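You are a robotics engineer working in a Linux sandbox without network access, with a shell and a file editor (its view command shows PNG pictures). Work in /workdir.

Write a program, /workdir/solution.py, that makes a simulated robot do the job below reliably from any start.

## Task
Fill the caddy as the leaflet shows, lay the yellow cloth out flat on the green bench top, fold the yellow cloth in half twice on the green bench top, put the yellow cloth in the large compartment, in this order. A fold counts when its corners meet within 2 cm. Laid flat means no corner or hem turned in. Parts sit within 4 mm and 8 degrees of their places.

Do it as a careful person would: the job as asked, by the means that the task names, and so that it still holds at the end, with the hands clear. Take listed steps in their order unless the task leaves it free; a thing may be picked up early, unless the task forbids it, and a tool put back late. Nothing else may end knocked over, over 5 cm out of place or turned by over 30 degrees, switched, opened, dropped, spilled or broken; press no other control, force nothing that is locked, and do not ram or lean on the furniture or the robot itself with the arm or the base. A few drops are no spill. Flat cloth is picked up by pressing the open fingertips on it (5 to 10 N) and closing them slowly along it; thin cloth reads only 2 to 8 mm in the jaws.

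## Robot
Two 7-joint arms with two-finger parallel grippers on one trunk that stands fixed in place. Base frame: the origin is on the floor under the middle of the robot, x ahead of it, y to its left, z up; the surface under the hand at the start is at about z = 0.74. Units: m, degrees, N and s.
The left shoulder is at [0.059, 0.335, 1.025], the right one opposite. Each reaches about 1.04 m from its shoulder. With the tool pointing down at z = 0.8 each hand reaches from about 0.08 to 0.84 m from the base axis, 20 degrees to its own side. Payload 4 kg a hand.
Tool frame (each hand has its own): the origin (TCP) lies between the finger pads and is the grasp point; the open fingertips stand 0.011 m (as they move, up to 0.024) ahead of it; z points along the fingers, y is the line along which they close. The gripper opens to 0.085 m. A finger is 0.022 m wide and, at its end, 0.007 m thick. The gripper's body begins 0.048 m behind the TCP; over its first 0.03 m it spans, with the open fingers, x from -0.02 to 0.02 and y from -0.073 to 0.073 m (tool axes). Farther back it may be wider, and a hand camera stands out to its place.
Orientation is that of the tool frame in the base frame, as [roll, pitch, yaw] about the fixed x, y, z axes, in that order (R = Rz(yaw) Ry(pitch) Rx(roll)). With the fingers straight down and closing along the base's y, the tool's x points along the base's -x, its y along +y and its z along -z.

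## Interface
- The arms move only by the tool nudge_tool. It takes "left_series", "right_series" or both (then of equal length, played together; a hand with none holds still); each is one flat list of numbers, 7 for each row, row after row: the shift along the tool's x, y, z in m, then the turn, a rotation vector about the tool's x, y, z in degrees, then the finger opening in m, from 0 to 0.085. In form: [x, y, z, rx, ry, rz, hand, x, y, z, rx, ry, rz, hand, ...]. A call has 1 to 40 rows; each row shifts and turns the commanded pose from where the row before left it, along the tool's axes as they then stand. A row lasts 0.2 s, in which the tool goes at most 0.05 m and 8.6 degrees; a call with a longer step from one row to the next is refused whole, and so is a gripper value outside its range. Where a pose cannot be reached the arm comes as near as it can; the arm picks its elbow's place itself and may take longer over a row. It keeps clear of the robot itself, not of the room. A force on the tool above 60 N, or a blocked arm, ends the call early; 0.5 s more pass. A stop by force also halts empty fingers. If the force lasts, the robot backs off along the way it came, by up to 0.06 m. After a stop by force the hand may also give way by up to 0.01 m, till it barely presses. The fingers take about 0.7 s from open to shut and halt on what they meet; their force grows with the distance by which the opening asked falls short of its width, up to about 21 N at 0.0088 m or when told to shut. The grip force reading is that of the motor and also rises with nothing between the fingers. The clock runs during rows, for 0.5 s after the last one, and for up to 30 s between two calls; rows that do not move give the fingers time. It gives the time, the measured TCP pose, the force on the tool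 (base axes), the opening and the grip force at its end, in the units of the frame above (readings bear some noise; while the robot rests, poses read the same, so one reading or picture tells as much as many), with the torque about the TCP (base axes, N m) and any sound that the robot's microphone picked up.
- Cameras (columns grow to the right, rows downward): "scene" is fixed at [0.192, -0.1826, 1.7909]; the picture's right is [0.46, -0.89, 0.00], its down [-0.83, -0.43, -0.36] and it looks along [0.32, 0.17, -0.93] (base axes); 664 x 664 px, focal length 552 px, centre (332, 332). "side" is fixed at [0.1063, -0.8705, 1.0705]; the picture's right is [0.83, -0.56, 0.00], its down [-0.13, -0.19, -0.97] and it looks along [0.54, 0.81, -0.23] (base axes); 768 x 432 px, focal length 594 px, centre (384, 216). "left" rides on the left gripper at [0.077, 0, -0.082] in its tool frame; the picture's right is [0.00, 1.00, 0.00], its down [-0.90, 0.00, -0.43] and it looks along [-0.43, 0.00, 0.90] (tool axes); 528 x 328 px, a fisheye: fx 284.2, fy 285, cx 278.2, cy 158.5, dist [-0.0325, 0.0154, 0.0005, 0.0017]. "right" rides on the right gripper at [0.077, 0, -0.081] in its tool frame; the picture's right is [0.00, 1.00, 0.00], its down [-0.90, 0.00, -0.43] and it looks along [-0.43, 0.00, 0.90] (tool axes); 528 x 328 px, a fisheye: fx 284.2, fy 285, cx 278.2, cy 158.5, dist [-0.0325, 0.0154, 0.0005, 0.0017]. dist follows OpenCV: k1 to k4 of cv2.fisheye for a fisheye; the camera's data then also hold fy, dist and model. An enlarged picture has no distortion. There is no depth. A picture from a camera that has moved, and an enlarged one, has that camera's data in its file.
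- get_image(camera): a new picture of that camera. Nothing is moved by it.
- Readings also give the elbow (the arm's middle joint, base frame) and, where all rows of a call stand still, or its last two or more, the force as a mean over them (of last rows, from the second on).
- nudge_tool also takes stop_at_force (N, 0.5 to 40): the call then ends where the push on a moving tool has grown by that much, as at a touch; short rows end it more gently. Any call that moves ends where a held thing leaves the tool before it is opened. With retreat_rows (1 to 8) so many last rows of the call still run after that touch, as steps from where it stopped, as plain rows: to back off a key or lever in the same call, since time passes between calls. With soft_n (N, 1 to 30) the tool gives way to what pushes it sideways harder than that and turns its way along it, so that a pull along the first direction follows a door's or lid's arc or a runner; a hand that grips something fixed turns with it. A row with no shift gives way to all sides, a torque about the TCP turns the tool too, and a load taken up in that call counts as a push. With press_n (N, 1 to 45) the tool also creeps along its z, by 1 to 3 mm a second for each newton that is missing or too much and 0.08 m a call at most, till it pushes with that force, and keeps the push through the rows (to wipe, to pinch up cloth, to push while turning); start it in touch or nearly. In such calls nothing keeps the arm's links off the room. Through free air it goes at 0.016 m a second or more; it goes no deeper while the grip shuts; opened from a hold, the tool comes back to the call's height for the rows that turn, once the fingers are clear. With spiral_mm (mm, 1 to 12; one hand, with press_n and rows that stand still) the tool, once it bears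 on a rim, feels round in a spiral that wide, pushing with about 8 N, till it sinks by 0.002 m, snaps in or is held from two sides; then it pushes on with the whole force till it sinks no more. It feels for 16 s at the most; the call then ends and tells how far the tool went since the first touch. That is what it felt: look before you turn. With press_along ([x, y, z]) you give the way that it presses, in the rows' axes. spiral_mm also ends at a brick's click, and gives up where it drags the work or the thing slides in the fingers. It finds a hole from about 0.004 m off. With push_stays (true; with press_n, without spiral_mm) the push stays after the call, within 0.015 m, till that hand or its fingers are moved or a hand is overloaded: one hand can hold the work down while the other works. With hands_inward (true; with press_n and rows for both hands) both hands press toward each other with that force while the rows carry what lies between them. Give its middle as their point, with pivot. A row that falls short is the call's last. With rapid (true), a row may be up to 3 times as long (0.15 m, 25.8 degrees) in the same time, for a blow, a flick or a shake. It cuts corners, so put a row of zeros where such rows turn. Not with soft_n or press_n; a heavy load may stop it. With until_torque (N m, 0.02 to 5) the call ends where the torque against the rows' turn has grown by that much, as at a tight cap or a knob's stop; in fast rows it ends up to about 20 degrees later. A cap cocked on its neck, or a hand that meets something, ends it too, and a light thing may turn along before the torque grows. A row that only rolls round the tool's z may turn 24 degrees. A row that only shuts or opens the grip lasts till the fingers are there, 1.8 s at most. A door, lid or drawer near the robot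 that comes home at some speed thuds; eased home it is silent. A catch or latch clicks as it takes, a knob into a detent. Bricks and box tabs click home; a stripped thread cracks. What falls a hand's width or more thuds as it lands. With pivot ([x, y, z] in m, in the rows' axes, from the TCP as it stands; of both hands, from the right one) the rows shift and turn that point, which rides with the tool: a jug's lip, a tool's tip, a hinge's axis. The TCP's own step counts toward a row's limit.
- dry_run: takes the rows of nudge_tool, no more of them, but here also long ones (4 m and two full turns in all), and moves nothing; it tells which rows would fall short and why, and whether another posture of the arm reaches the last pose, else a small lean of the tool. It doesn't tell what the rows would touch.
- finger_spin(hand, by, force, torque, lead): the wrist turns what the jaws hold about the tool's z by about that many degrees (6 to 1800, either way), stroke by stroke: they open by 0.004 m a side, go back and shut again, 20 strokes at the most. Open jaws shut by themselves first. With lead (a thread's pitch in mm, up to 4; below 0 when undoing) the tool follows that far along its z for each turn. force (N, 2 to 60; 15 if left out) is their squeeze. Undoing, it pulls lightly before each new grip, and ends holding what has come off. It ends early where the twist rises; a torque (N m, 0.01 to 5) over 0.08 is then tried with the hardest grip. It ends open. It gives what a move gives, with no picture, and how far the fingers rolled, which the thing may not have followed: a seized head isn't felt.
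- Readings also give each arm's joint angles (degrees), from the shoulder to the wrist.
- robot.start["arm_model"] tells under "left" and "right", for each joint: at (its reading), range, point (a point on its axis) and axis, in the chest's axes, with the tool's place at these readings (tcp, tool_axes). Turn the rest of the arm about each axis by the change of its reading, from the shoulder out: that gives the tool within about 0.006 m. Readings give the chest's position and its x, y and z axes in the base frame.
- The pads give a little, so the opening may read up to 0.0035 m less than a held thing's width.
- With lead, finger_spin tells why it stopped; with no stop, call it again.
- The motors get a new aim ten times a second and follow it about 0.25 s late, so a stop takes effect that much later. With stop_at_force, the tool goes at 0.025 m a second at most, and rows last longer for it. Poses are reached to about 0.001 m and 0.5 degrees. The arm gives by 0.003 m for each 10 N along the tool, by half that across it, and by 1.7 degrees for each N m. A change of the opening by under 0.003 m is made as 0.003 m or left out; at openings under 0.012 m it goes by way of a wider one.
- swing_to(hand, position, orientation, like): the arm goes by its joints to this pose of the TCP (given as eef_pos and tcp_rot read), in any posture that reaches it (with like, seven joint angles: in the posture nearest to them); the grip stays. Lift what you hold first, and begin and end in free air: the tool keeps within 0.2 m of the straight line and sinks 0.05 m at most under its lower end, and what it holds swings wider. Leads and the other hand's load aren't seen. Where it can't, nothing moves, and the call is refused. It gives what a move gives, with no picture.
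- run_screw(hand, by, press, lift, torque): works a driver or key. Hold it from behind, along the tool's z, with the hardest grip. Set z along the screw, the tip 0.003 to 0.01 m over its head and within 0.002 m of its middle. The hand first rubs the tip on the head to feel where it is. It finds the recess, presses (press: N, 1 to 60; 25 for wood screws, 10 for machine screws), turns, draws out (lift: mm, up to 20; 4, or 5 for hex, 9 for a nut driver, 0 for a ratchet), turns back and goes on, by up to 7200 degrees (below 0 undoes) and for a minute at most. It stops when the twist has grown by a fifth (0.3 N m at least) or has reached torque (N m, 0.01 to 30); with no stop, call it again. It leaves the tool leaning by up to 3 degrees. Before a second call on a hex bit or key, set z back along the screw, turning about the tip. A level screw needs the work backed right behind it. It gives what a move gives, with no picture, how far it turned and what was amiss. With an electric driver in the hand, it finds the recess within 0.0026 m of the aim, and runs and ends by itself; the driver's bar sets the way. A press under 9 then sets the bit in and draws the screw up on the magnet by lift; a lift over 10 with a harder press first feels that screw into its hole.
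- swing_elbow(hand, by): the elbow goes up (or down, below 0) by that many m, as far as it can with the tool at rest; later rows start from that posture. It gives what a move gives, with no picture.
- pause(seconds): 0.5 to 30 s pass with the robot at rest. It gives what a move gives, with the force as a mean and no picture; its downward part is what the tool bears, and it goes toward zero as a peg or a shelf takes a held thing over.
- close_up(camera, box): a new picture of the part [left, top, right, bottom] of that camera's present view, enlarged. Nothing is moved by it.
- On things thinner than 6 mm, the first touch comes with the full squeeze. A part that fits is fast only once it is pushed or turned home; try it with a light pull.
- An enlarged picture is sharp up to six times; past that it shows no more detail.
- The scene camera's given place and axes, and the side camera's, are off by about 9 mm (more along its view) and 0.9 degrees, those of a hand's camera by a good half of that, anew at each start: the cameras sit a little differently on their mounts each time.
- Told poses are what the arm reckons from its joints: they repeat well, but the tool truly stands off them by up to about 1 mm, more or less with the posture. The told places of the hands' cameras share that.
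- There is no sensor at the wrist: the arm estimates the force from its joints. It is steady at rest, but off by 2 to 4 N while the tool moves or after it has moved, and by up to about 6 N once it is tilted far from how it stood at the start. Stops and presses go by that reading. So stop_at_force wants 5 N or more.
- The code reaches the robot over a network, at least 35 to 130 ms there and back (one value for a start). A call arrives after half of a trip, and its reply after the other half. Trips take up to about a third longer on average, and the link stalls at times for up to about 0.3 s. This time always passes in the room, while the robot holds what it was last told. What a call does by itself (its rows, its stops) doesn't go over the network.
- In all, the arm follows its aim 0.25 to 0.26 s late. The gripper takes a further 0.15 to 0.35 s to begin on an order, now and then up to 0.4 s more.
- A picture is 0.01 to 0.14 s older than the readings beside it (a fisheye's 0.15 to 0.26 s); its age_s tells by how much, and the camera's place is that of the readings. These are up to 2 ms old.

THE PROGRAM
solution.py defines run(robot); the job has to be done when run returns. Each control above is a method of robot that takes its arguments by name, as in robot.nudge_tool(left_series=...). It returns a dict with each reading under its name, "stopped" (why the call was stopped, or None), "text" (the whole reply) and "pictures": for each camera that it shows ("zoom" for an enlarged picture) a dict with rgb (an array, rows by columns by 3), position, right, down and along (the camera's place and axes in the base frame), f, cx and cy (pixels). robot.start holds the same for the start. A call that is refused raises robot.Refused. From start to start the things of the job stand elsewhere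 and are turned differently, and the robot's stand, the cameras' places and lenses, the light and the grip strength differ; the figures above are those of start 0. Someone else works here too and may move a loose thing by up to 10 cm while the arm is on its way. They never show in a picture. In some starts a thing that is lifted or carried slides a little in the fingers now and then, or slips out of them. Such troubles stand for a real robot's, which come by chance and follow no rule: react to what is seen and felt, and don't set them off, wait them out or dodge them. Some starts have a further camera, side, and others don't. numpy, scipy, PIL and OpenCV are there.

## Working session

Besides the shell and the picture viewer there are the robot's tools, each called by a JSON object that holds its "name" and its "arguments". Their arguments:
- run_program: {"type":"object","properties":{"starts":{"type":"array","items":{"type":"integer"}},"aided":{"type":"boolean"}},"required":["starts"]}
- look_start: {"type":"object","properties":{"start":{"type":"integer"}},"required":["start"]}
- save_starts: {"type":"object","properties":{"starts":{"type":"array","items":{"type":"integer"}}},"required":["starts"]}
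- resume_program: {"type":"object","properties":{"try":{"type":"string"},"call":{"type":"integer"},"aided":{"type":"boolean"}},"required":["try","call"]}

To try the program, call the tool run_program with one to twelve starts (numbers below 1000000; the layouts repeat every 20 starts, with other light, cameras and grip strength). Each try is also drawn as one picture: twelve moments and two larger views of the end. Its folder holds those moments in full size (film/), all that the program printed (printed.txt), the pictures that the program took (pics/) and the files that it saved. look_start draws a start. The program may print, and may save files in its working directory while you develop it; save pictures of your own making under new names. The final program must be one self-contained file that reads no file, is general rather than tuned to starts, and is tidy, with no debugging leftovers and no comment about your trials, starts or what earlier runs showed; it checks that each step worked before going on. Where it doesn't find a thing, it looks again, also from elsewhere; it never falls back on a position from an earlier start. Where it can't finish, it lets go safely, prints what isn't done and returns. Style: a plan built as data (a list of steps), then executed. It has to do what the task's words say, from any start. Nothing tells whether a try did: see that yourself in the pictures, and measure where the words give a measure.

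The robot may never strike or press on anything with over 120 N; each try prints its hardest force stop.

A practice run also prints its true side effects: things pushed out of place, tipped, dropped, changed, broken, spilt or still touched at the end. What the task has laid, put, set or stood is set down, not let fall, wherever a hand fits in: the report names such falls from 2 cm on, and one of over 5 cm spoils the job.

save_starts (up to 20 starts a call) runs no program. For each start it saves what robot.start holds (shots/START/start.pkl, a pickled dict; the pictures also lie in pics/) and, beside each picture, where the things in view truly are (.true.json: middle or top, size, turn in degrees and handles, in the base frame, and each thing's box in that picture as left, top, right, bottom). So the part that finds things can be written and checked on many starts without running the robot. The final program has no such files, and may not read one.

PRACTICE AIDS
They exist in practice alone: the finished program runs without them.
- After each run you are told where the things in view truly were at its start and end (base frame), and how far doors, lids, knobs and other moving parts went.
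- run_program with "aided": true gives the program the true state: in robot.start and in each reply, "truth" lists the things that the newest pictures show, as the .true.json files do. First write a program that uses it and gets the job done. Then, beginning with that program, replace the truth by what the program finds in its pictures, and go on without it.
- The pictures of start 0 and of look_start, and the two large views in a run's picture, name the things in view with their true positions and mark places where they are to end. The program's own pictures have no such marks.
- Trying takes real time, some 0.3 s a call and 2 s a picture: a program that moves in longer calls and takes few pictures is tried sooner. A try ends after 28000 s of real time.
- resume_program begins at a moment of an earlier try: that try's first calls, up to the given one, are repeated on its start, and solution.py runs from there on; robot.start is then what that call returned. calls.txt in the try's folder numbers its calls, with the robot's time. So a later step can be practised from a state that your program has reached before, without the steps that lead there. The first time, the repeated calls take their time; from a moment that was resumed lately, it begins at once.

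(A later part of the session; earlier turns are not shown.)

```bash
cd /workdir; cat dev/src/70_sheet.py dev/src/75_holds.py
```

```text
# ---------------------------------------------------------------- the cloth as it is seen

CLOTH_SIDE = 0.293
STEP = 0.001


@dataclass(frozen=True)
class Corner:
    """A bend of the outline; `trust` is the chance that it is one of the cloth's own corners."""
    index: int
    tip: np.ndarray
    inward: np.ndarray
    angle: float
    trust: float


@dataclass(frozen=True)
class Lack:
    """A point that the cloth should reach and does not, by `depth`; `inward` leads from it to the cloth.

    It is `ruffled` where shadows tell that what is turned in lies on top.
    """
    point: np.ndarray
    inward: np.ndarray
    depth: float
    ruffled: bool


class Sheet:
    """The cloth's outline, as points one STEP apart that run anticlockwise."""

    def __init__(self, chart, line):
        self.chart = chart
        line = ndimage.gaussian_filter1d(line, 1.2, axis=0, mode="wrap")
        line = line if np.sum(cross2(line, np.roll(line, -1, 0))) > 0 else line[::-1]
        run = np.concatenate([[0.0], np.cumsum(length(np.diff(line, axis=0)))])
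        self.line = np.stack([np.interp(np.arange(0, run[-1], STEP), run, values) for values in line.T], -1)
        self.patch = Patch(chart, chart.filled(self.line))
        self.cover = area(self.line) / CLOTH_SIDE ** 2
        self.spot, self.size = bounding(self.line)
        self.unseen = self.line[chart.read(chart.gaps(~chart.seen), self.line) < 0.003]
        self.corners = self.find_corners()

    def stretch(self, index, first, last):
        """The points from `first` to `last` metres along the outline, counted from an index."""
        steps = np.linspace(first, last, int(abs(last - first) / STEP) + 1) / STEP
        return self.line[(index + np.int32(np.round(steps))) % len(self.line)]

    def angles(self, reach):
        """The inner angle at each point, taken this far to both sides."""
        ahead, behind = (np.roll(self.line, way * int(reach / STEP), 0) - self.line for way in (-1, 1))
        return np.degrees(np.arctan2(cross2(ahead, behind), np.sum(ahead * behind, -1))) % 360

    def find_corners(self):
        angles = {reach: self.angles(reach / 1000) for reach in (4, 8, 9, 28, 45)}
        sharp = angles[9] + angles[28]
        peaks = np.flatnonzero((sharp == ndimage.minimum_filter1d(sharp, 41, mode="wrap")) & (angles[28] < 145))
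        corners = []
        for index in peaks:
            sides = [self.stretch(index, way * 0.004, way * 0.03) for way in (1, -1)]
            inward = unit(sum(unit(side[-1] - side[0]) for side in sides))
            tip = self.line[index] - 0.0015 * inward
            misshapen = (0.04 * max(angles[45][index] - 95, 0) + 0.04 * max(angles[4][index] - 95, 0)
                         + 0.145 * max(88 - angles[8][index], 0))
            trust = 1 / (1 + np.exp(misshapen + self.roundness(index, tip)))
            corners.append(Corner(index, tip, inward, angles[28][index], float(trust)))
        return corners

    @cached_property
    def shading(self):
        """The cloth's brightness and how steeply that changes, unmixed with what lies around it."""
        inner = np.float32(self.patch.gaps + 1.0 < -0.002)
        fine, coarse = (cv2.GaussianBlur(self.chart.light * inner, (0, 0), blur)
                        / (cv2.GaussianBlur(inner, (0, 0), blur) + 1e-3) for blur in (1.0, 2.0))
        return fine, np.hypot(*np.gradient(coarse))

    def near(self, point, radius, inset):
        """Points round a point that lie this far within the outline."""
        disc = block(*[np.arange(-radius, radius, 0.002)] * 2, [0.0])[:, :2]
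        return point + disc[(length(disc) < radius) & (self.patch.gap(point + disc) < -inset)]

    def roundness(self, index, tip):
        """The log odds that a corner is made by a fold, which darkens and shines toward its edge, and not by two hems."""
        (light, slope), chart = self.shading, self.chart
        shade, sheen = [], []
        for way in (1, -1):
            edge = self.stretch(index, way * 0.004, way * 0.026)
            inward = way * across(unit(edge[-1] - edge[0]))
            shade.append(abs(np.mean(chart.read(light, edge + 0.0025 * inward) - chart.read(light, edge + 0.007 * inward))))
            sheen.append(np.mean(chart.read(chart.blue, edge + 0.002 * inward) - chart.read(chart.blue, edge + 0.006 * inward)))
        near = self.near(tip, 0.036, 0.0025)
        wavy = np.sqrt(np.mean(chart.read(slope, near) ** 2)) if len(near) else 1.0
        return 7.0 + np.log([max(shade) + 0.01, max(*sheen, 0.0) + 0.02, wavy + 0.002]) @ (0.7, 1.36, 0.86)

    def straight(self, corner, way):
        """How far the outline runs on from a corner before it bends off."""
        points = self.stretch(corner.index, 0.0, way * 1.1 * CLOTH_SIDE)
        onward = np.sum(unit(points[35:-20] - points[0]) * unit(points[55:] - points[35:-20]), -1)
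        return STEP * (45 + np.argmax(np.append(onward < 0.9, True)))

    def hem_point(self, corner, way, run):
        """A point of the hem this far from a corner, and the way into the cloth there."""
        edge = self.stretch(corner.index, way * (run - 0.015), way * (run + 0.005))
        return edge[-6], way * across(unit(edge[-1] - edge[0]))

    def fitted(self, size):
        """The Spot of the rectangle of this size that holds the outline and follows most of it."""
        def misses(x):
            gaps = spot_of(x).gap(self.line[::3], size)
            return np.where(gaps > 0, 2 * gaps, gaps)
        start = [*self.spot.xy, np.radians(self.spot.yaw)]
        return spot_of(least_squares(misses, start, loss="soft_l1", f_scale=0.002, x_scale=0.01).x)

    def lacks(self, size):
        """Where the outline falls short of a rectangle's of this size, the worst place first."""
        tips = self.fitted(size).place(np.multiply(size, [(-0.5, -0.5), (0.5, -0.5), (0.5, 0.5), (-0.5, 0.5)]))
        sides = list(zip(tips, np.roll(tips, -1, 0)))
        points = np.vstack([np.linspace(start, end, 20, endpoint=False) for start, end in sides])
        inwards = [toward(bearing(end - start) + (90 if k else 45)) for start, end in sides for k in range(20)]
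        depths, nearest = cKDTree(self.line).query(points)
        depths *= self.patch.gap(points) > 0
        lacks = []
        for k in np.argsort(-depths - 0.003 * (np.arange(80) % 20 == 0)):
            if all(length(points[k] - lack.point) > 0.1 for lack in lacks):
                inward = unit(self.line[nearest[k]] - points[k] + 0.008 * inwards[k])
                near = self.near(self.line[nearest[k]], 0.04, 0.002)
                ruffled = len(near) > 0 and np.percentile(self.chart.read(self.shading[1], near), 97) > 0.016
                lacks.append(Lack(points[k], inward, float(depths[k]), ruffled))
        return lacks
# ---------------------------------------------------------------- holding and laying cloth

NIP_DEPTH = 0.034


def nod(angle):
    return turn_matrix(np.radians([0.0, angle, 0.0]))


@dataclass(frozen=True)
class Nip:
    """Where cloth is pinched up: the fingers meet at `point`, closing along `inward`, toward the cloth's body.

    With `still` at 1 the inner finger rests and the outer one goes the whole `span`; at 0 both go alike.
    In the air `inward` is turned by `slant` from the way that the cloth hangs.
    """
    point: np.ndarray
    inward: np.ndarray
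    slant: float = 0.0
    span: float = 0.044
    still: float = 1.0
    wad: tuple = (0.0009, 0.025)    # the openings that tell of a good hold
    floor: float = 0.0              # height of what the cloth lies on
    roll: float = 0.0               # how far the fingers lean to point inward
    press: float = 8.0              # the push on the fingertips

    @staticmethod
    def at_corner(corner, slant=0.0):
        return Nip(corner.tip + NIP_DEPTH * corner.inward, corner.inward, slant)

    @staticmethod
    def at_hem(edge, inward):
        return Nip(edge + 0.056 * inward, inward)

    @staticmethod
    def at_crease(point, inward):
        return Nip(point, inward, span=0.042, still=0.0, wad=(0.0009, 0.009), press=11)


@dataclass(frozen=True)
class Hold:
    """A hand at a Nip; `facing` (1 or -1) picks the side that its camera is on, `pitch` leans it that way."""
    arm: Arm
    nip: Nip
    facing: int
    pitch: float

    def pose(self, point, height, turn, opening):
        axes = turn @ spin(90 * self.facing) @ nod(self.pitch) @ FINGERS_DOWN
        height += 0.008 * abs(toward(self.pitch)[1])
        return Pose.from_axes(at_height(point, BENCH + height) - fingertip(opening) * axes[:, 2], axes)

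    def on_bench(self, height, opening=0.0):
        nip = self.nip
        point = nip.point - nip.inward * nip.still * opening / 2
        height += nip.floor + abs(toward(nip.roll)[1]) * (opening / 2 + 0.007)
        return self.pose(point, height, spin(bearing(nip.inward)) @ nod(-nip.roll), opening)

    def in_lane(self, lane, offset, stage, face, opening=0.0):
        back, aside, height, sag, roll = stage
        turn = spin(lane.yaw) @ nod(sag) @ spin(face * self.nip.slant) @ nod(-roll) @ spin(90 - 90 * face)
        return self.pose(lane.place([back, aside + face * offset]), height, turn, opening)


@dataclass(frozen=True)
class Lay:
    """How held cloth is laid in a lane, a Spot at the hands' last place that points along the trailing cloth.

    A stage of the `course` is: distance back along the lane, distance aside, height, slope of the cloth,
    lean of the fingers on it.
    """
    hang: float             # length of what trails from the fingers
    width: float
    course: tuple
    face: int = 1           # -1 lays it other face up, so that the creases of the pinch curl up and can be wiped out
    hoist: bool = False     # whether it has to hang clear before it is carried off
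    lift: float = 0.033     # how far the fingers rise as they are drawn off it

    @property
    def parting(self):
        *_, low, _, roll = self.course[-1]
        return (-0.0008 * roll, 0, low + self.lift, 0, roll), (-0.0008 * roll - 0.005, 0, 0.11, 0, roll / 2)

    def ground(self):
        """Points round where the cloth will rest, and round all that it and the hands sweep."""
        def rim(front, back, half):
            return np.vstack([block(np.linspace(front, back, 7), (-half, half), [0.0]),
                              block((front, back), np.linspace(-half, half, 7), [0.0])])[:, :2]
        back, aside, *_, roll = np.array(self.course).T
        return rim(-0.04, self.hang, self.width / 2), rim(-0.04 - 0.002 * roll[-1], back[0], self.width / 2 + aside.max())


@dataclass(frozen=True)
class Move:
    """Cloth taken up by one or two Holds `gap` apart, the first on the left as seen along it, and laid in a lane."""
    holds: tuple
    gap: float
    lay: Lay
    lane: Spot
    spares: tuple = ()      # Moves with the same Holds, in other lanes

    def poses(self, stage, opening=0.0):
        return {hold.arm: hold.in_lane(self.lane, side * self.gap / 2, stage, self.lay.face, opening)
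                for hold, side in zip(self.holds, (1, -1))}

    def over_nips(self, height, opening=0.0):
        return {hold.arm: hold.on_bench(height, opening) for hold in self.holds}

    def approach(self):
        """Poses between the pinch and the head of the lane."""
        lay, nips = self.lay, [hold.nip for hold in self.holds]
        first, last = np.mean([nip.point for nip in nips], 0), self.lane.place(lay.course[0][:2])
        yaw = bearing(-across(nips[0].point - nips[1].point) if len(nips) > 1 else nips[0].inward)
        share = min(0.5, 0.03 / length(last - first)) if lay.hoist else 0.5
        midway = Spot(first + share * (last - first), yaw + share * wrap(self.lane.yaw + 90 - 90 * lay.face - yaw))
        height = lay.course[0][2] * (1.0 if lay.hoist else 0.86)
        return [replace(self, lane=midway, lay=replace(lay, face=1)).poses((0, 0, height, 70, 75))]

    def resembles(self, other):
        return (self.lay.course == other.lay.course and length(self.lane.xy - other.lane.xy) < 0.08
                and abs(wrap(self.lane.yaw - other.lane.yaw)) < 13
                and [(hold.arm, hold.facing) for hold in self.holds] == [(hold.arm, hold.facing) for hold in other.holds])

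    def keys(self):
        return [self.over_nips(0.05), *self.approach(), *map(self.poses, self.lay.course + self.lay.parting)]


class Tow(Move):
    """A Move in which the cloth is never lifted clear, so that its layers stay as they lie."""

    def approach(self):
        first, last = self.holds[0].nip.point, self.lane.place(self.lay.course[0][:2])
        share = min(0.45, 0.1 / length(last - first))
        return [replace(self, lane=Spot(first + part * (last - first), bearing(first - last)))
                .poses((0, *self.lay.course[0][1:])) for part in (share, 1 - share)]


class Slide(Move):
    """A Move in which the open fingertips press on folded cloth and slide it, all of a piece, into its lane."""

    def over_nips(self, height, opening=0.0, share=0.0):
        hold, yaw = self.holds[0], bearing(self.holds[0].nip.inward)
        nip = replace(hold.nip, point=hold.nip.point + share * (self.lane.xy - hold.nip.point),
                      inward=toward(yaw + share * wrap(self.lane.yaw - yaw)))
        return {hold.arm: replace(hold, nip=nip).on_bench(height, nip.span)}

    def keys(self):
        return [self.over_nips(height, share=share) for share, height in ((0, 0), (0.5, 0), (1, 0), (1, 0.06))]


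class Flip(Move):
    """A Move that scoops cloth up where it juts over the bench's end, with a finger under it, and turns it over."""

    def scoop(self, beyond, height, opening):
        """Poses with the lower fingertip at a height, this far beyond the place where it bites."""
        back, aside, _, sag, roll = self.lay.course[0]
        ahead, rise = np.abs(toward(roll)) * opening / 2
        return self.poses((back + beyond - ahead, aside, height + rise, sag, roll), opening)

    def over_nips(self, height, opening=0.0):
        return self.scoop(0.04, height - 0.03, self.holds[0].nip.span)

    def approach(self):
        return [self.over_nips(0.0), self.scoop(0.0, -0.03, self.holds[0].nip.span)]


class Bend(Move):
    """A Move in which one finger holds cloth down at the bench's end while the other bends down what juts over."""

    def leaning(self, roll, opening, back=0.0, rise=0.0):
        """Poses rolled about the inner fingertip, drawn this far back along the fingers and raised this far."""
        hold, nip = self.holds[0], self.holds[0].nip
        out, up = spin(-roll)[:2, :2] @ (opening / 2, back)
        height = 0.004 + rise + up + 0.007 * max(toward(-roll)[1], 0.0)
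        return {hold.arm: hold.pose(nip.point - out * nip.inward, height, spin(bearing(nip.inward)) @ nod(-roll), opening)}

    @property
    def roll(self):
        return self.lay.course[-1][-1]

    def keys(self):
        span = self.holds[0].nip.span
        return [self.leaning(share * self.roll, span, back) for share, back in ((0, 0), (1, 0), (1, 0.06), (0.5, 0.12))]


class Curl(Bend):
    """A Bend in which the outer finger comes from below and turns up what juts over."""

    def over_nips(self, height, opening=0.0):
        return self.leaning(self.roll, self.holds[0].nip.span, rise=height + 0.03 * (height > 0))

    def stages(self):
        """The roll and the opening, row by row."""
        rows, span = (0, 2, 10, 17, 24, 26, 29, 37, 39), self.holds[0].nip.span
        rolls = (self.roll, self.roll, self.roll, 20, -15, -15, -15, 0, 0)
        openings = (span, span, 0.03, 0.02, 0.01, 0.0, 0.0, 0.05, 0.05)
        return [(np.interp(row, rows, rolls), np.interp(row, rows, openings)) for row in range(rows[-1] + 1)]

    def keys(self):
        return [self.over_nips(0.0), self.leaning(-15, 0.0), self.leaning(0, 0.05, rise=0.07)]


def arms_gap(postures):
    """The least distance between two arms' forearms and hands, given {arm: joints}."""
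    bodies = []
    for arm, joints in postures.items():
        tip, axes, points, _ = arm.forward(joints)
        wrist = tip - arm.links[2] * axes[:, 2]
        centres = np.vstack([tip + HAND_BALLS[:, :3] @ axes.T, np.linspace(wrist, points[3], 6)])
        bodies.append((centres, np.concatenate([HAND_BALLS[:, 3], np.full(6, 0.08)])))
    (ones, radii), (others, more) = bodies
    return float(np.min(length(ones[:, None] - others) - radii[:, None] - more))


class Planner:
    """Finds hands and lanes for cloth."""

    PITCHES = (0, 10, -10, 20, -20)

    def __init__(self, place):
        self.place, self.bench = place, place.bench
        self.barred = []                # the Moves that the arms turned out not to manage

    def room(self, points):
        return self.bench.room(points, but=self.bench.cloth)

    def holds(self, arm, nip):
        """The Holds that an arm can take at a Nip, with their postures, the plainest first."""
        fingers = nip.point + np.outer([-nip.span * (1 + nip.still) / 2, nip.span * (1 - nip.still) / 2], nip.inward)
        room = self.bench.compartment_room(fingers) if nip.floor else self.room(fingers)
        if min(room.min() - 0.02, self.bench.inset(fingers).min() - 0.005) < 0:
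            return []
        holds = (Hold(arm, nip, facing, pitch) for pitch in self.PITCHES for facing in (1, -1))
        return [(hold, joints) for hold in holds if (joints := arm.posture(hold.on_bench(0.0))) is not None
                and arm.posture(hold.on_bench(0.06, nip.span)) is not None]

    def crews(self, nips, clearance=0.015):
        """Ways to share Nips out among the hands: each a list of (Hold, posture), the plainest first."""
        crews = []
        for arms in itertools.permutations(self.place.arms, len(nips)):
            if arms[0].sign * (nips[0].point - nips[-1].point)[1] < 0:
                continue
            for crew in itertools.product(*(self.holds(arm, nip) for arm, nip in zip(arms, nips))):
                gap = arms_gap({hold.arm: joints for hold, joints in crew}) if len(crew) > 1 else 1.0
                if gap > clearance:
                    twist = sum(abs(np.degrees(joints[6])) for _, joints in crew)
                    crews.append((sum(abs(hold.pitch) for hold, _ in crew) + twist / 40 - 200 * min(gap, 0.05), crew))
        return [crew for _, crew in sorted(crews, key=lambda pair: pair[0])]

    def lanes(self, holds, gap, lay, home):
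        """Lanes with room for a Lay, within the arms' reach and near `home`, the best first: (cost, Lay, lane)."""
        grid = block(np.arange(0.2, 0.86, 0.02), np.arange(-0.4, 0.66, 0.03), [0.0])[:, :2]
        if len(holds) > 1:
            yaws = [(turn + 90 - 90 * holds[0].arm.sign * lay.face, abs(turn) / 400) for turn in range(-36, 37, 12)]
        else:
            yaws = [(bearing(lay.face * holds[0].nip.inward) + turn, abs(turn) / 3000) for turn in range(-180, 180, 15)]
        rest, sweep = lay.ground()
        lanes = []
        for yaw, cost in yaws:
            turned = Move(holds, gap, lay, Spot(np.zeros(2), yaw))
            resting, swept = (grid[:, None] + turned.lane.place(points) for points in (rest, sweep))
            room = np.minimum(self.room(swept).min(1), self.bench.inset(resting).min(1))
            if len(holds) == 1:
                room = np.minimum(room, self.bench.inset(grid + turned.lane.place(lay.course[0][:2])) - 0.09)
            spare = np.min([arm.spare_reach(at_height(grid, 0.0) + pose.pos - arm.links[2] * pose.axes[:, 2])
                            for stage in lay.course + lay.parting for arm, pose in turned.poses(stage).items()], 0)
            cost += length(resting.mean(1) - home) + 4 * np.maximum(0.04 - room, 0) + 4 * np.maximum(0.04 - spare, 0)
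            lanes += [(cost[k], lay, Spot(grid[k], yaw)) for k in np.flatnonzero((room > 0.005) & (spare > 0.01))]
        lanes.sort(key=lambda lane: lane[0])
        return lanes[:8] + lanes[8:200:12]

    def feasible(self, move, postures):
        """Whether the arms get through a Move, given {arm: joints} over its Nips."""
        if any(map(move.resembles, self.barred)):
            return False
        state = {arm: (pose, postures[arm]) for arm, pose in move.over_nips(0.0).items()}
        for poses in move.keys():
            for arm, goal in poses.items():
                state[arm] = arm.wind(state[arm][1], state[arm][0], goal, short=True)
                if state[arm][0] is None or arm.posture(goal, 5) is None:
                    return False
            if len(state) > 1 and arms_gap({arm: joints for arm, (_, joints) in state.items()}) < 0.0:
                return False
        return True

    def move(self, nips, gap, lanes, kind=Move):
        """The best Move for these Nips into one of the `lanes(holds)`, or None."""
        options = []
        for rank, crew in enumerate(self.crews(nips)[:6 if len(nips) > 1 else 14]):
            holds = tuple(hold for hold, _ in crew)
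            postures = {hold.arm: hold.arm.arrival(hold.on_bench(0.06), CRUISE, joints) for hold, joints in crew}
            options += [(cost + 0.03 * rank, kind(holds, gap, lay, lane), postures) for cost, lay, lane in lanes(holds)]
        options.sort(key=lambda option: option[0])
        for _, move, postures in options:
            if self.feasible(move, postures):
                return replace(move, spares=tuple(other for _, other, same in options if same is postures))
        return None

    def at_end(self, kind, nip, lay, lane):
        """The left hand's plainest Move of a kind at the bench's end, or None."""
        arm = self.place.rig.left
        for pitch, facing in itertools.product(self.PITCHES, (1, -1)):
            move = kind((Hold(arm, nip, facing, pitch),), 0.0, lay, lane)
            start = move.over_nips(0.07)[arm]
            joints = arm.posture(move.over_nips(0.0)[arm])
            if joints is not None and self.feasible(move, {arm: arm.arrival(start, CRUISE, joints)}):
                return move
        return None

    def confirm(self, move):
        """The Move, or one of its spares, that the arms get through from where they now stand over its Nips."""
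        postures = {hold.arm: hold.arm.joints for hold in move.holds}
        for option in (move, *move.spares):
            if self.feasible(option, postures):
                if len(postures) == 1 or self.place.rig.gets_through(option.keys()):
                    if option is not move: log('  other lane',option.lane.xy,round(option.lane.yaw))
                    return option
                self.barred.append(option)
        self.barred.append(move)
        raise Mishap("the arms stand awkwardly")

    def move_home(self, nips, gap, lay, home):
        return self.move(nips, gap, lambda holds: self.lanes(holds, gap, lay, home))
```

```bash
cd /workdir; sed -n 1,330p dev/src/80_cloth.py
```

```text
# ---------------------------------------------------------------- spreading, folding and stowing the cloth

TRAIL = Lay(0.36, 0.2, face=-1, course=(
    (0.418, 0, 0.378, 65, 90), (0.202, 0, 0.18, 40, 67), (0.018, 0, 0.01, 0, 20),
    (0.012, 0.021, 0.01, 0, 20), (0.005, -0.021, 0.01, 0, 20), (0, 0, 0.01, 0, 20)))
FETCH = Lay(0.26, 0.2, face=-1, hoist=True, course=((0.32, 0, 0.31, 65, 90), (0.15, 0, 0.13, 40, 67), (0, 0, 0.01, 0, 20)))
SPREAD = Lay(0.275, CLOTH_SIDE, face=-1, course=(
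    (0.355, 0, 0.292, 65, 90), (0.275, 0, 0.255, 58, 86), (0.143, 0, 0.138, 40, 63), (0.03, 0, 0.008, 0, 12),
    (0.02, 0.035, 0.008, 0, 12), (0.008, -0.035, 0.008, 0, 12), (0, 0, 0.008, 0, 12)))
FIRST_FOLD = Lay(0.135, CLOTH_SIDE, hoist=True, course=(
    (0.235, 0, 0.153, 65, 90), (0.135, 0, 0.115, 58, 86), (0.062, 0, 0.068, 40, 76), (0, 0, 0.013, 0, 38)))
OVERHANG, BITE, ASIDE, SWING = 0.025, 0.019, 0.03, 0.028
FLAP = CLOTH_SIDE / 2 - BITE
HALF_DIAGONAL = CLOTH_SIDE / np.sqrt(8)
FLAT = Lay(0.0, 0.0, course=())
STOW = Lay(0.18, 0.21, course=((0.3, 0, 0.06, 0, 35), (0.2, 0, 0.06, 0, 35), (0.1, 0, 0.045, 0, 30), (0, 0, 0.019, 0, 13)))
FAR_STOW = Lay(0.18, 0.21, course=(*STOW.course[:2], (0.1, 0, 0.045, 0, 15), (0, 0, 0.019, 0, 0)))
TOWING_NIPS = ((0.039, 7), (0.046, 9), (0.034, 11))      # depth and lean, in the order in which they are tried
VEER = 10               # how far the towed cloth trails to one side, as one of its edges is the stiffest
WHOLE = np.array([CLOTH_SIDE, CLOTH_SIDE])
TOLERANCE = 0.0125      # how far the outline may fall short of a rectangle's
PATIENCE = 2700         # seconds after which the cloth is not laid out any more
CORNER_GAP = CLOTH_SIDE - np.sqrt(2) * NIP_DEPTH
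# For cloth in so many layers: the least and the most that its outline measures when it lies neatly.
NEAT = {1: ((0.284, 0.284), (0.306, 0.306)), 2: ((0.284, 0.141), (0.307, 0.156)), 4: ((0.143, 0.143), (0.1605, 0.158))}


def second_fold(hand):
    """The Lay that turns the doubled cloth's end over in an arc, which swings out toward its closed side."""
    arc = []
    for angle in range(20, 161, 20):
        swing = SWING * np.interp(angle, (0, 60, 120, 160), (0, 0.3, 1, 0.6))
        back, height = np.sqrt(FLAP ** 2 - swing ** 2) * toward(angle)
        arc.append((FLAP + back, -hand * swing, 0.004 + height, 0, max(-45, min(angle - 90, 58))))
    return Lay(FLAP, CLOTH_SIDE / 2, ((2 * FLAP, 0, 0.012, 0, -45), *arc, (0, 0, 0.024, 0, 58)), face=-1, lift=0.014)


class Spoilt(Exception):
    """The cloth has to be laid out anew."""


class Folder:
    """Spreads the cloth, folds it and puts it into the caddy."""

    def __init__(self, place):
        self.place, self.rig, self.bench = place, place.rig, place.bench
        self.planner = Planner(place)
        self.dice = np.random.default_rng(0)
        self.home = self.find_home()
        self.where = Spot(self.bench.cloth.middle(self.home), 90.0)
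        self.views, self.sheet, self.layers = [], None, 0
        self.last = None                # the Move by which it was laid
        self.closed = None              # the way from its middle to the side or corner that its folds have closed
        self.hand = 0                   # 1 or -1, for the two mirror images in which it can lie folded twice
        self.misses = []                # where the fingers got no hold since it was laid
        self.wiped = []                 # the Lacks that were wiped since then

    def find_home(self):
        """The middle of the roomiest place on the bench that is handy for both arms."""
        grid = block(np.arange(0.35, 0.7, 0.01), np.arange(-0.2, 0.4, 0.01), [0.0])[:, :2]
        room = np.minimum(self.planner.room(grid), self.bench.inset(grid))
        return grid[np.argmin(length(grid - (0.5, 0.05)) + 3 * np.maximum(0.22 - room, 0))]

    # ---- looking

    def see(self, floor=BENCH):
        """The cloth as it lies now."""
        for shift in ((0.0, 0.0), (-0.06, 0.03), None):
            self.sheet = self.look(floor)
            if self.sheet is not None:
                note(self,self.sheet)
                return self.sheet
            if shift is not None:
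                self.place.survey(shift)
                self.where = replace(self.where, xy=self.bench.cloth.middle(self.home))
        raise Trouble("the cloth is not in sight")

    def look(self, floor):
        """The cloth, if it is about where it was, from as many views as it takes to see all its outline."""
        arm = self.rig.left if self.where.xy[1] > -0.05 else self.rig.right
        heading = min((self.where.yaw + 90, self.where.yaw - 90), key=lambda h: abs(wrap(h - arm.aim.heading)))
        views, target = [], self.where.xy
        for _ in range(4):
            views.append(self.place.look_at(arm, at_height(target, BENCH), 0.46, heading, None))
            sheet = self.outline(views, floor, 0.45, 0.002)
            if sheet is None:
                return None
            pixels = views[-1].project(at_height(sheet.line, floor))
            box = np.clip([pixels.min(0) - 16, pixels.max(0) + 16], 0, views[-1].rgb.shape[1::-1])
            views[-1:] = [self.place.eyes[arm].look(box.ravel()), views[-1]]
            self.where = sheet.spot
            if not len(sheet.unseen):
                break
            target = (sheet.spot.xy + sheet.unseen.mean(0)) / 2
        self.views = views
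        return self.outline(views, floor, 0.26, 0.001)

    def inspect(self):
        """The spread cloth as seen from over two of its hems, so that raised corners show how far in they stand."""
        heading, views = 90 + wrap(self.where.yaw - 90, 90), self.views[1::2]
        for way in (1, -1):
            target = self.where.xy + way * 0.25 * toward(heading)
            arm = self.rig.left if target[1] > -0.2 else self.rig.right
            views.append(self.place.look_at(arm, at_height(target, BENCH), 0.42, heading + 90 - 90 * arm.sign, pitch=-15))
        self.sheet = self.outline(views, BENCH, 0.26, 0.001) or self.sheet
        note(self,self.sheet)
        return self.sheet

    def outline(self, views, floor, reach, cell):
        chart = Chart(views, floor + 0.003, self.where.xy, reach, cell)
        lines = chart.outlines(is_yellow(chart))
        return Sheet(chart, lines[0]) if lines and area(lines[0]) > 0.004 else None

    def has_moved(self, sheet, arms):
        """Whether the hands' cameras show the cloth anywhere else than where it was seen."""
        chart = Chart([self.place.eyes[arm].look(None) for arm in arms], BENCH + 0.003, self.where.xy, 0.3, 0.002)
        gaps = sheet.patch.gap(chart.points)
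        astray = (is_green(chart) & (gaps < -0.007)) | (is_yellow(chart) & (gaps > 0.03))
        log('  astray',int(astray.sum()*4))
        return astray.sum() * chart.cell ** 2 > 0.0006

    # ---- handling

    def come_over(self, poses, opening):
        """Brings hands to their poses over the cloth, and makes sure that it is still there."""
        for arm in set(self.place.arms) - set(poses):
            self.place.park(arm)
        sheet, self.sheet = self.sheet, None
        for arm in sorted(poses, key=lambda arm: length(arm.aim.pos[:2] - self.where.xy)):
            self.place.reach(arm, poses[arm], opening=opening, speed=0.24, still=2)
        if self.layers and sheet is not None and self.has_moved(sheet, poses):
            raise Mishap("it is not where it was")

    def stroke(self, holds, openings):
        """Sets the fingertips down and runs them through these openings."""
        self.rig.move({hold.arm: [hold.on_bench(0.006, openings[0])] for hold in holds}, speed=0.15)
        asked = [openings[0]] * 3 + list(openings) + [openings[-1]] * 2
        reached = [openings[0]] * 5 + list(openings)
        self.rig.play({hold.arm: [(hold.on_bench(0.006, now), next_) for now, next_ in zip(reached, asked)]
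                       for hold in holds}, press_n=holds[0].nip.press)

    @staticmethod
    def holding(move):
        return all(hold.nip.wad[0] < hold.arm.width < hold.nip.wad[1] for hold in move.holds)

    def run(self, *keys, **options):
        """Runs the hands through key poses; returns why they stopped, or None."""
        return self.rig.move({arm: [poses[arm] for poses in keys] for arm in keys[0]}, short=True, **options)

    def shake_off(self, poses, **options):
        """Takes the hands to poses, also where cloth leaves the fingers on the way."""
        for _ in range(3):
            if not let_slip(self.run(poses, **options)):
                break

    def carry(self, move, keys, **options):
        """Runs the held cloth through key poses."""
        stopped = self.run(*keys, **options)
        if not self.holding(move):
            raise Mishap("it slipped out of the fingers")
        if stopped or any(length(arm.pose.pos - pose.pos) > 0.02 for arm, pose in keys[-1].items()):
            self.planner.barred.append(move)
            log('STOPPED',stopped,[round(length(arm.pose.pos-pose.pos),3) for arm,pose in keys[-1].items()])
            raise Mishap("the hands did not get through with it")

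    def gather(self, holds):
        """Closes the fingers along the cloth and takes the push off them."""
        span = holds[0].nip.span
        self.stroke(holds, np.linspace(span, 0.0, int(span / 0.0065) + 2))
        w=[h.arm.width for h in holds]
        self.rig.play({hold.arm: [(hold.arm.aim.shifted(0.001 * min(row, 6) * UP), 0.0) for row in range(1, 9)]
                       for hold in holds})
        log('  gathered',w,[h.arm.width for h in holds])

    def pinch(self, move):
        """Pinches the cloth up under the hands and lifts it a little."""
        self.gather(move.holds)
        if self.holding(move):
            self.run(move.over_nips(0.05), speed=0.1)
        log('  lifted',[], [h.arm.width for h in move.holds])
        if not self.holding(move):
            self.misses += [hold.nip.point for hold in move.holds if hold.arm.width <= hold.nip.wad[0]]
            self.let_go(move)
            raise Mishap("the fingers did not get hold of it")

    def let_go(self, move):
        """Lets go of the cloth where it was taken up."""
        self.shake_off(move.over_nips(0.012), speed=0.1)
        self.rig.grip({hold.arm: 0.03 for hold in move.holds}, 3)
        self.shake_off(move.over_nips(0.1))

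    def put_back(self, move):
        """Sets what the hands still hold down in the middle of the bench."""
        shift = self.home - np.mean([hold.nip.point for hold in move.holds], 0)
        move = replace(move, holds=[replace(hold, nip=replace(hold.nip, point=hold.nip.point + shift, floor=0.0))
                                    for hold in move.holds])
        self.where = replace(self.where, xy=self.home)
        self.last, self.misses, self.wiped = None, [], []
        self.shake_off({hold.arm: hold.arm.aim.at(max(hold.arm.aim.pos[2], BENCH + 0.09)) for hold in move.holds})
        self.shake_off(move.approach()[0])
        self.let_go(move)

    def tauten(self, move, gap):
        """Draws the hands apart till the cloth is taut, to this gap at most; returns the Move with the gap reached."""
        stopped = self.run(replace(move, gap=gap).poses(move.lay.course[0]), speed=0.03, stop_at_force=6)
        tips = [hold.arm.pose.pos + fingertip(0.0) * hold.arm.pose.axes[:, 2] for hold in move.holds]
        log('  taut',bool(stopped),round(move.gap,3),round(length(tips[0]-tips[1]),3))
        return replace(move, gap=min(length(tips[0] - tips[1]) - 0.004 * bool(stopped), gap))

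    def release(self, move):
        """Opens the leaning fingers so that the lower one stays where it is, and draws them away."""
        lay = move.lay
        rise = 0.55 * toward(lay.course[-1][-1])[1]
        steps = list(zip((0, 0, 0.008, 0.016, 0.024), (0.008, 0.016, 0.024, 0.024, 0.024)))
        self.rig.play({hold.arm: [(hold.arm.aim.shifted(rise * now * UP), asked) for now, asked in steps]
                       for hold in move.holds})
        for stage in lay.parting:
            self.shake_off(move.poses(stage, 0.024), speed=0.1)
        self.where = Spot(move.lane.place([lay.hang / 2 - 0.01, 0.0]), move.lane.yaw + 90 * (lay.width > lay.hang))
        self.last, self.misses, self.wiped = move, [], []

    def perform(self, move, gap=0.0):
        """Takes the cloth up, draws it out to a gap, lays it along its lane and lets go of it."""
        log('move',[(h.arm.side,h.facing,h.pitch,h.nip.point.round(3).tolist()) for h in move.holds],round(move.gap,3),move.lane.xy,round(move.lane.yaw),'face',move.lay.face)
        MOVES.append((len(SHOTS),[(h.nip.point,h.nip.inward) for h in move.holds],move.lane.xy,move.lane.yaw))
        span = move.holds[0].nip.span
        self.come_over(move.over_nips(0.06, span), span)
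        self.transfer(self.planner.confirm(move), gap)

    def transfer(self, move, gap=0.0):
        """Performs a Move with the hands already over its Nips."""
        self.pinch(move)
        try:
            self.carry(move, [*move.approach(), move.poses(move.lay.course[0])], speed=0.15, still=2)
            drawn = self.tauten(move, gap) if gap > move.gap + 0.002 else move
            self.carry(drawn, [drawn.poses(stage) for stage in move.lay.course[1:]], speed=0.1, still=1)
            log('  laid',[h.arm.width for h in move.holds],*[h.arm.force.round() for h in move.holds])
        except Mishap:
            self.put_back(move)
            raise
        self.release(drawn)

    # ---- spreading

    def missed(self, nip):
        """How often the fingers have got no hold about there."""
        return sum(length(nip.point - point) < 0.025 for point in self.misses)

    @staticmethod
    def pairs(sheet):
        """Pairs of Nips worth lifting the cloth by: (worth, left Nip, right Nip, gap to draw them out to)."""
        for one, other in itertools.permutations(sheet.corners, 2):
            chord = one.tip - other.tip
            body = unit(-across(chord))
            if (sheet.line.mean(0) - one.tip) @ body > 0 and 0.17 < length(chord) < CLOTH_SIDE + 0.008:
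                square = min(one.inward @ unit(body - unit(chord)), other.inward @ unit(body + unit(chord)))
                worth = one.trust * other.trust * np.exp(square - 1)
                yield worth, Nip.at_corner(one, -45), Nip.at_corner(other, 45), CORNER_GAP + 0.003
        for corner, way in itertools.product(sheet.corners, (1, -1)):
            run = min(sheet.straight(corner, way) - 0.02, 0.25)
            if run > 0.16:
                nips = (Nip.at_corner(corner, -45 * way), Nip.at_hem(*sheet.hem_point(corner, way, run)))
                yield (0.12 * corner.trust * run / CLOTH_SIDE, *nips[::way], 0.0)

    def hang_out(self, sheet):
        """Lifts the cloth by two promising places and lays it out again; tells whether there are any."""
        pairs = [(worth * 0.3 ** (self.missed(left) + self.missed(right)), left, right, gap)
                 for worth, left, right, gap in self.pairs(sheet)]
        options = [(worth * weight * self.dice.uniform(0.75, 1.0), face, *rest) for worth, *rest in pairs
                   for face, weight in ((-1, 1.0), (1, 0.3 if sheet.cover > 0.8 else 0.65)) if worth > 0.04]
        for worth, face, left, right, gap in sorted(options, key=lambda option: -option[0])[:10]:
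            span = min(length(left.point - right.point), CORNER_GAP)
            move = self.planner.move_home((left, right), span, replace(SPREAD, face=face), self.home)
            if move is not None:
                log('pair',round(worth,2),'hem' if gap==0 else '')
                self.perform(move, gap)
                return True
            log('  no move for',round(worth,2),face)
        return False

    def toss(self, sheet):
        """Lifts the cloth by one of its likeliest corners and trails it over the bench."""
        corners = sorted(sheet.corners, key=lambda corner: corner.angle - 100 * corner.trust + self.dice.uniform(0, 30)
                         + 40 * self.missed(Nip.at_corner(corner)))
        for corner, face in itertools.product(corners if len(self.misses) < 4 else [], (-1, 1)):
            nip = Nip.at_corner(corner)
            if self.missed(nip):
                nip = replace(nip, point=nip.point + 0.008 * nip.inward, span=0.06, roll=5)
            move = self.planner.move_home((nip,), 0.0, replace(TRAIL, face=face), self.home)
            if move is not None:
                log('toss',round(corner.angle),round(corner.trust,2))
                return self.perform(move)
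        self.fetch(sheet)

    def fetch(self, sheet):
        """Lifts the cloth wherever a hand can, on the bench or in the large compartment, and trails it over the bench."""
        points = sheet.chart.points[::10, ::10].reshape(-1, 2)
        inside = self.bench.compartment_room(points)
        ease = np.minimum(np.maximum(inside, self.planner.room(points)) - 0.04, -sheet.patch.gap(points))
        for k in np.argsort(-ease * self.dice.uniform(0.5, 1.0, len(ease)))[:min(12, np.sum(ease > 0.005))]:
            floor = CADDY_FLOOR - BENCH if inside[k] > 0 else 0.0
            nip = Nip(points[k], toward(self.dice.uniform(0, 360)), span=0.06, still=0.0, floor=floor)
            move = self.planner.move_home((nip,), 0.0, FETCH, self.home)
            if move is not None:
                log('fetch')
                return self.perform(move)
        raise Trouble("no hand can take the cloth up")

    def wipe(self, lacks):
        """Strokes the cloth out toward one or two Lacks, which flattens ridges and what is turned up there."""
        for choice in [*itertools.combinations(lacks, 2), *itertools.combinations(lacks, 1)]:
            nips = [Nip(lack.point + min(0.058 + lack.depth, 0.082) * lack.inward, lack.inward, span=0.084, roll=-2, press=7)
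                    for lack in choice]
            for crew in self.planner.crews(nips, 0.05)[:1]:
                holds = [hold for hold, _ in crew]
                log('wipe',[(h.arm.side,h.pitch,h.nip.point.round(3).tolist()) for h in holds])
                MOVES.append((len(SHOTS),[(h.nip.point,h.nip.inward) for h in holds],holds[0].nip.point,0))
                self.wiped += choice
                self.come_over({hold.arm: hold.on_bench(0.06) for hold in holds}, 0.0)
                self.stroke(holds, np.linspace(0.0, 0.084, 11))
                self.shake_off({hold.arm: hold.on_bench(0.06, 0.084) for hold in holds})
                return True
        return False

    def worth_wiping(self, lack):
        """Whether what lacks lies on top, and has given way to every stroke so far."""
        before = [other.depth for other in self.wiped if length(other.point - lack.point) < 0.05]
        return lack.ruffled and 0.0095 < lack.depth < min([0.055, *before]) - 0.004

    def spread(self):
```

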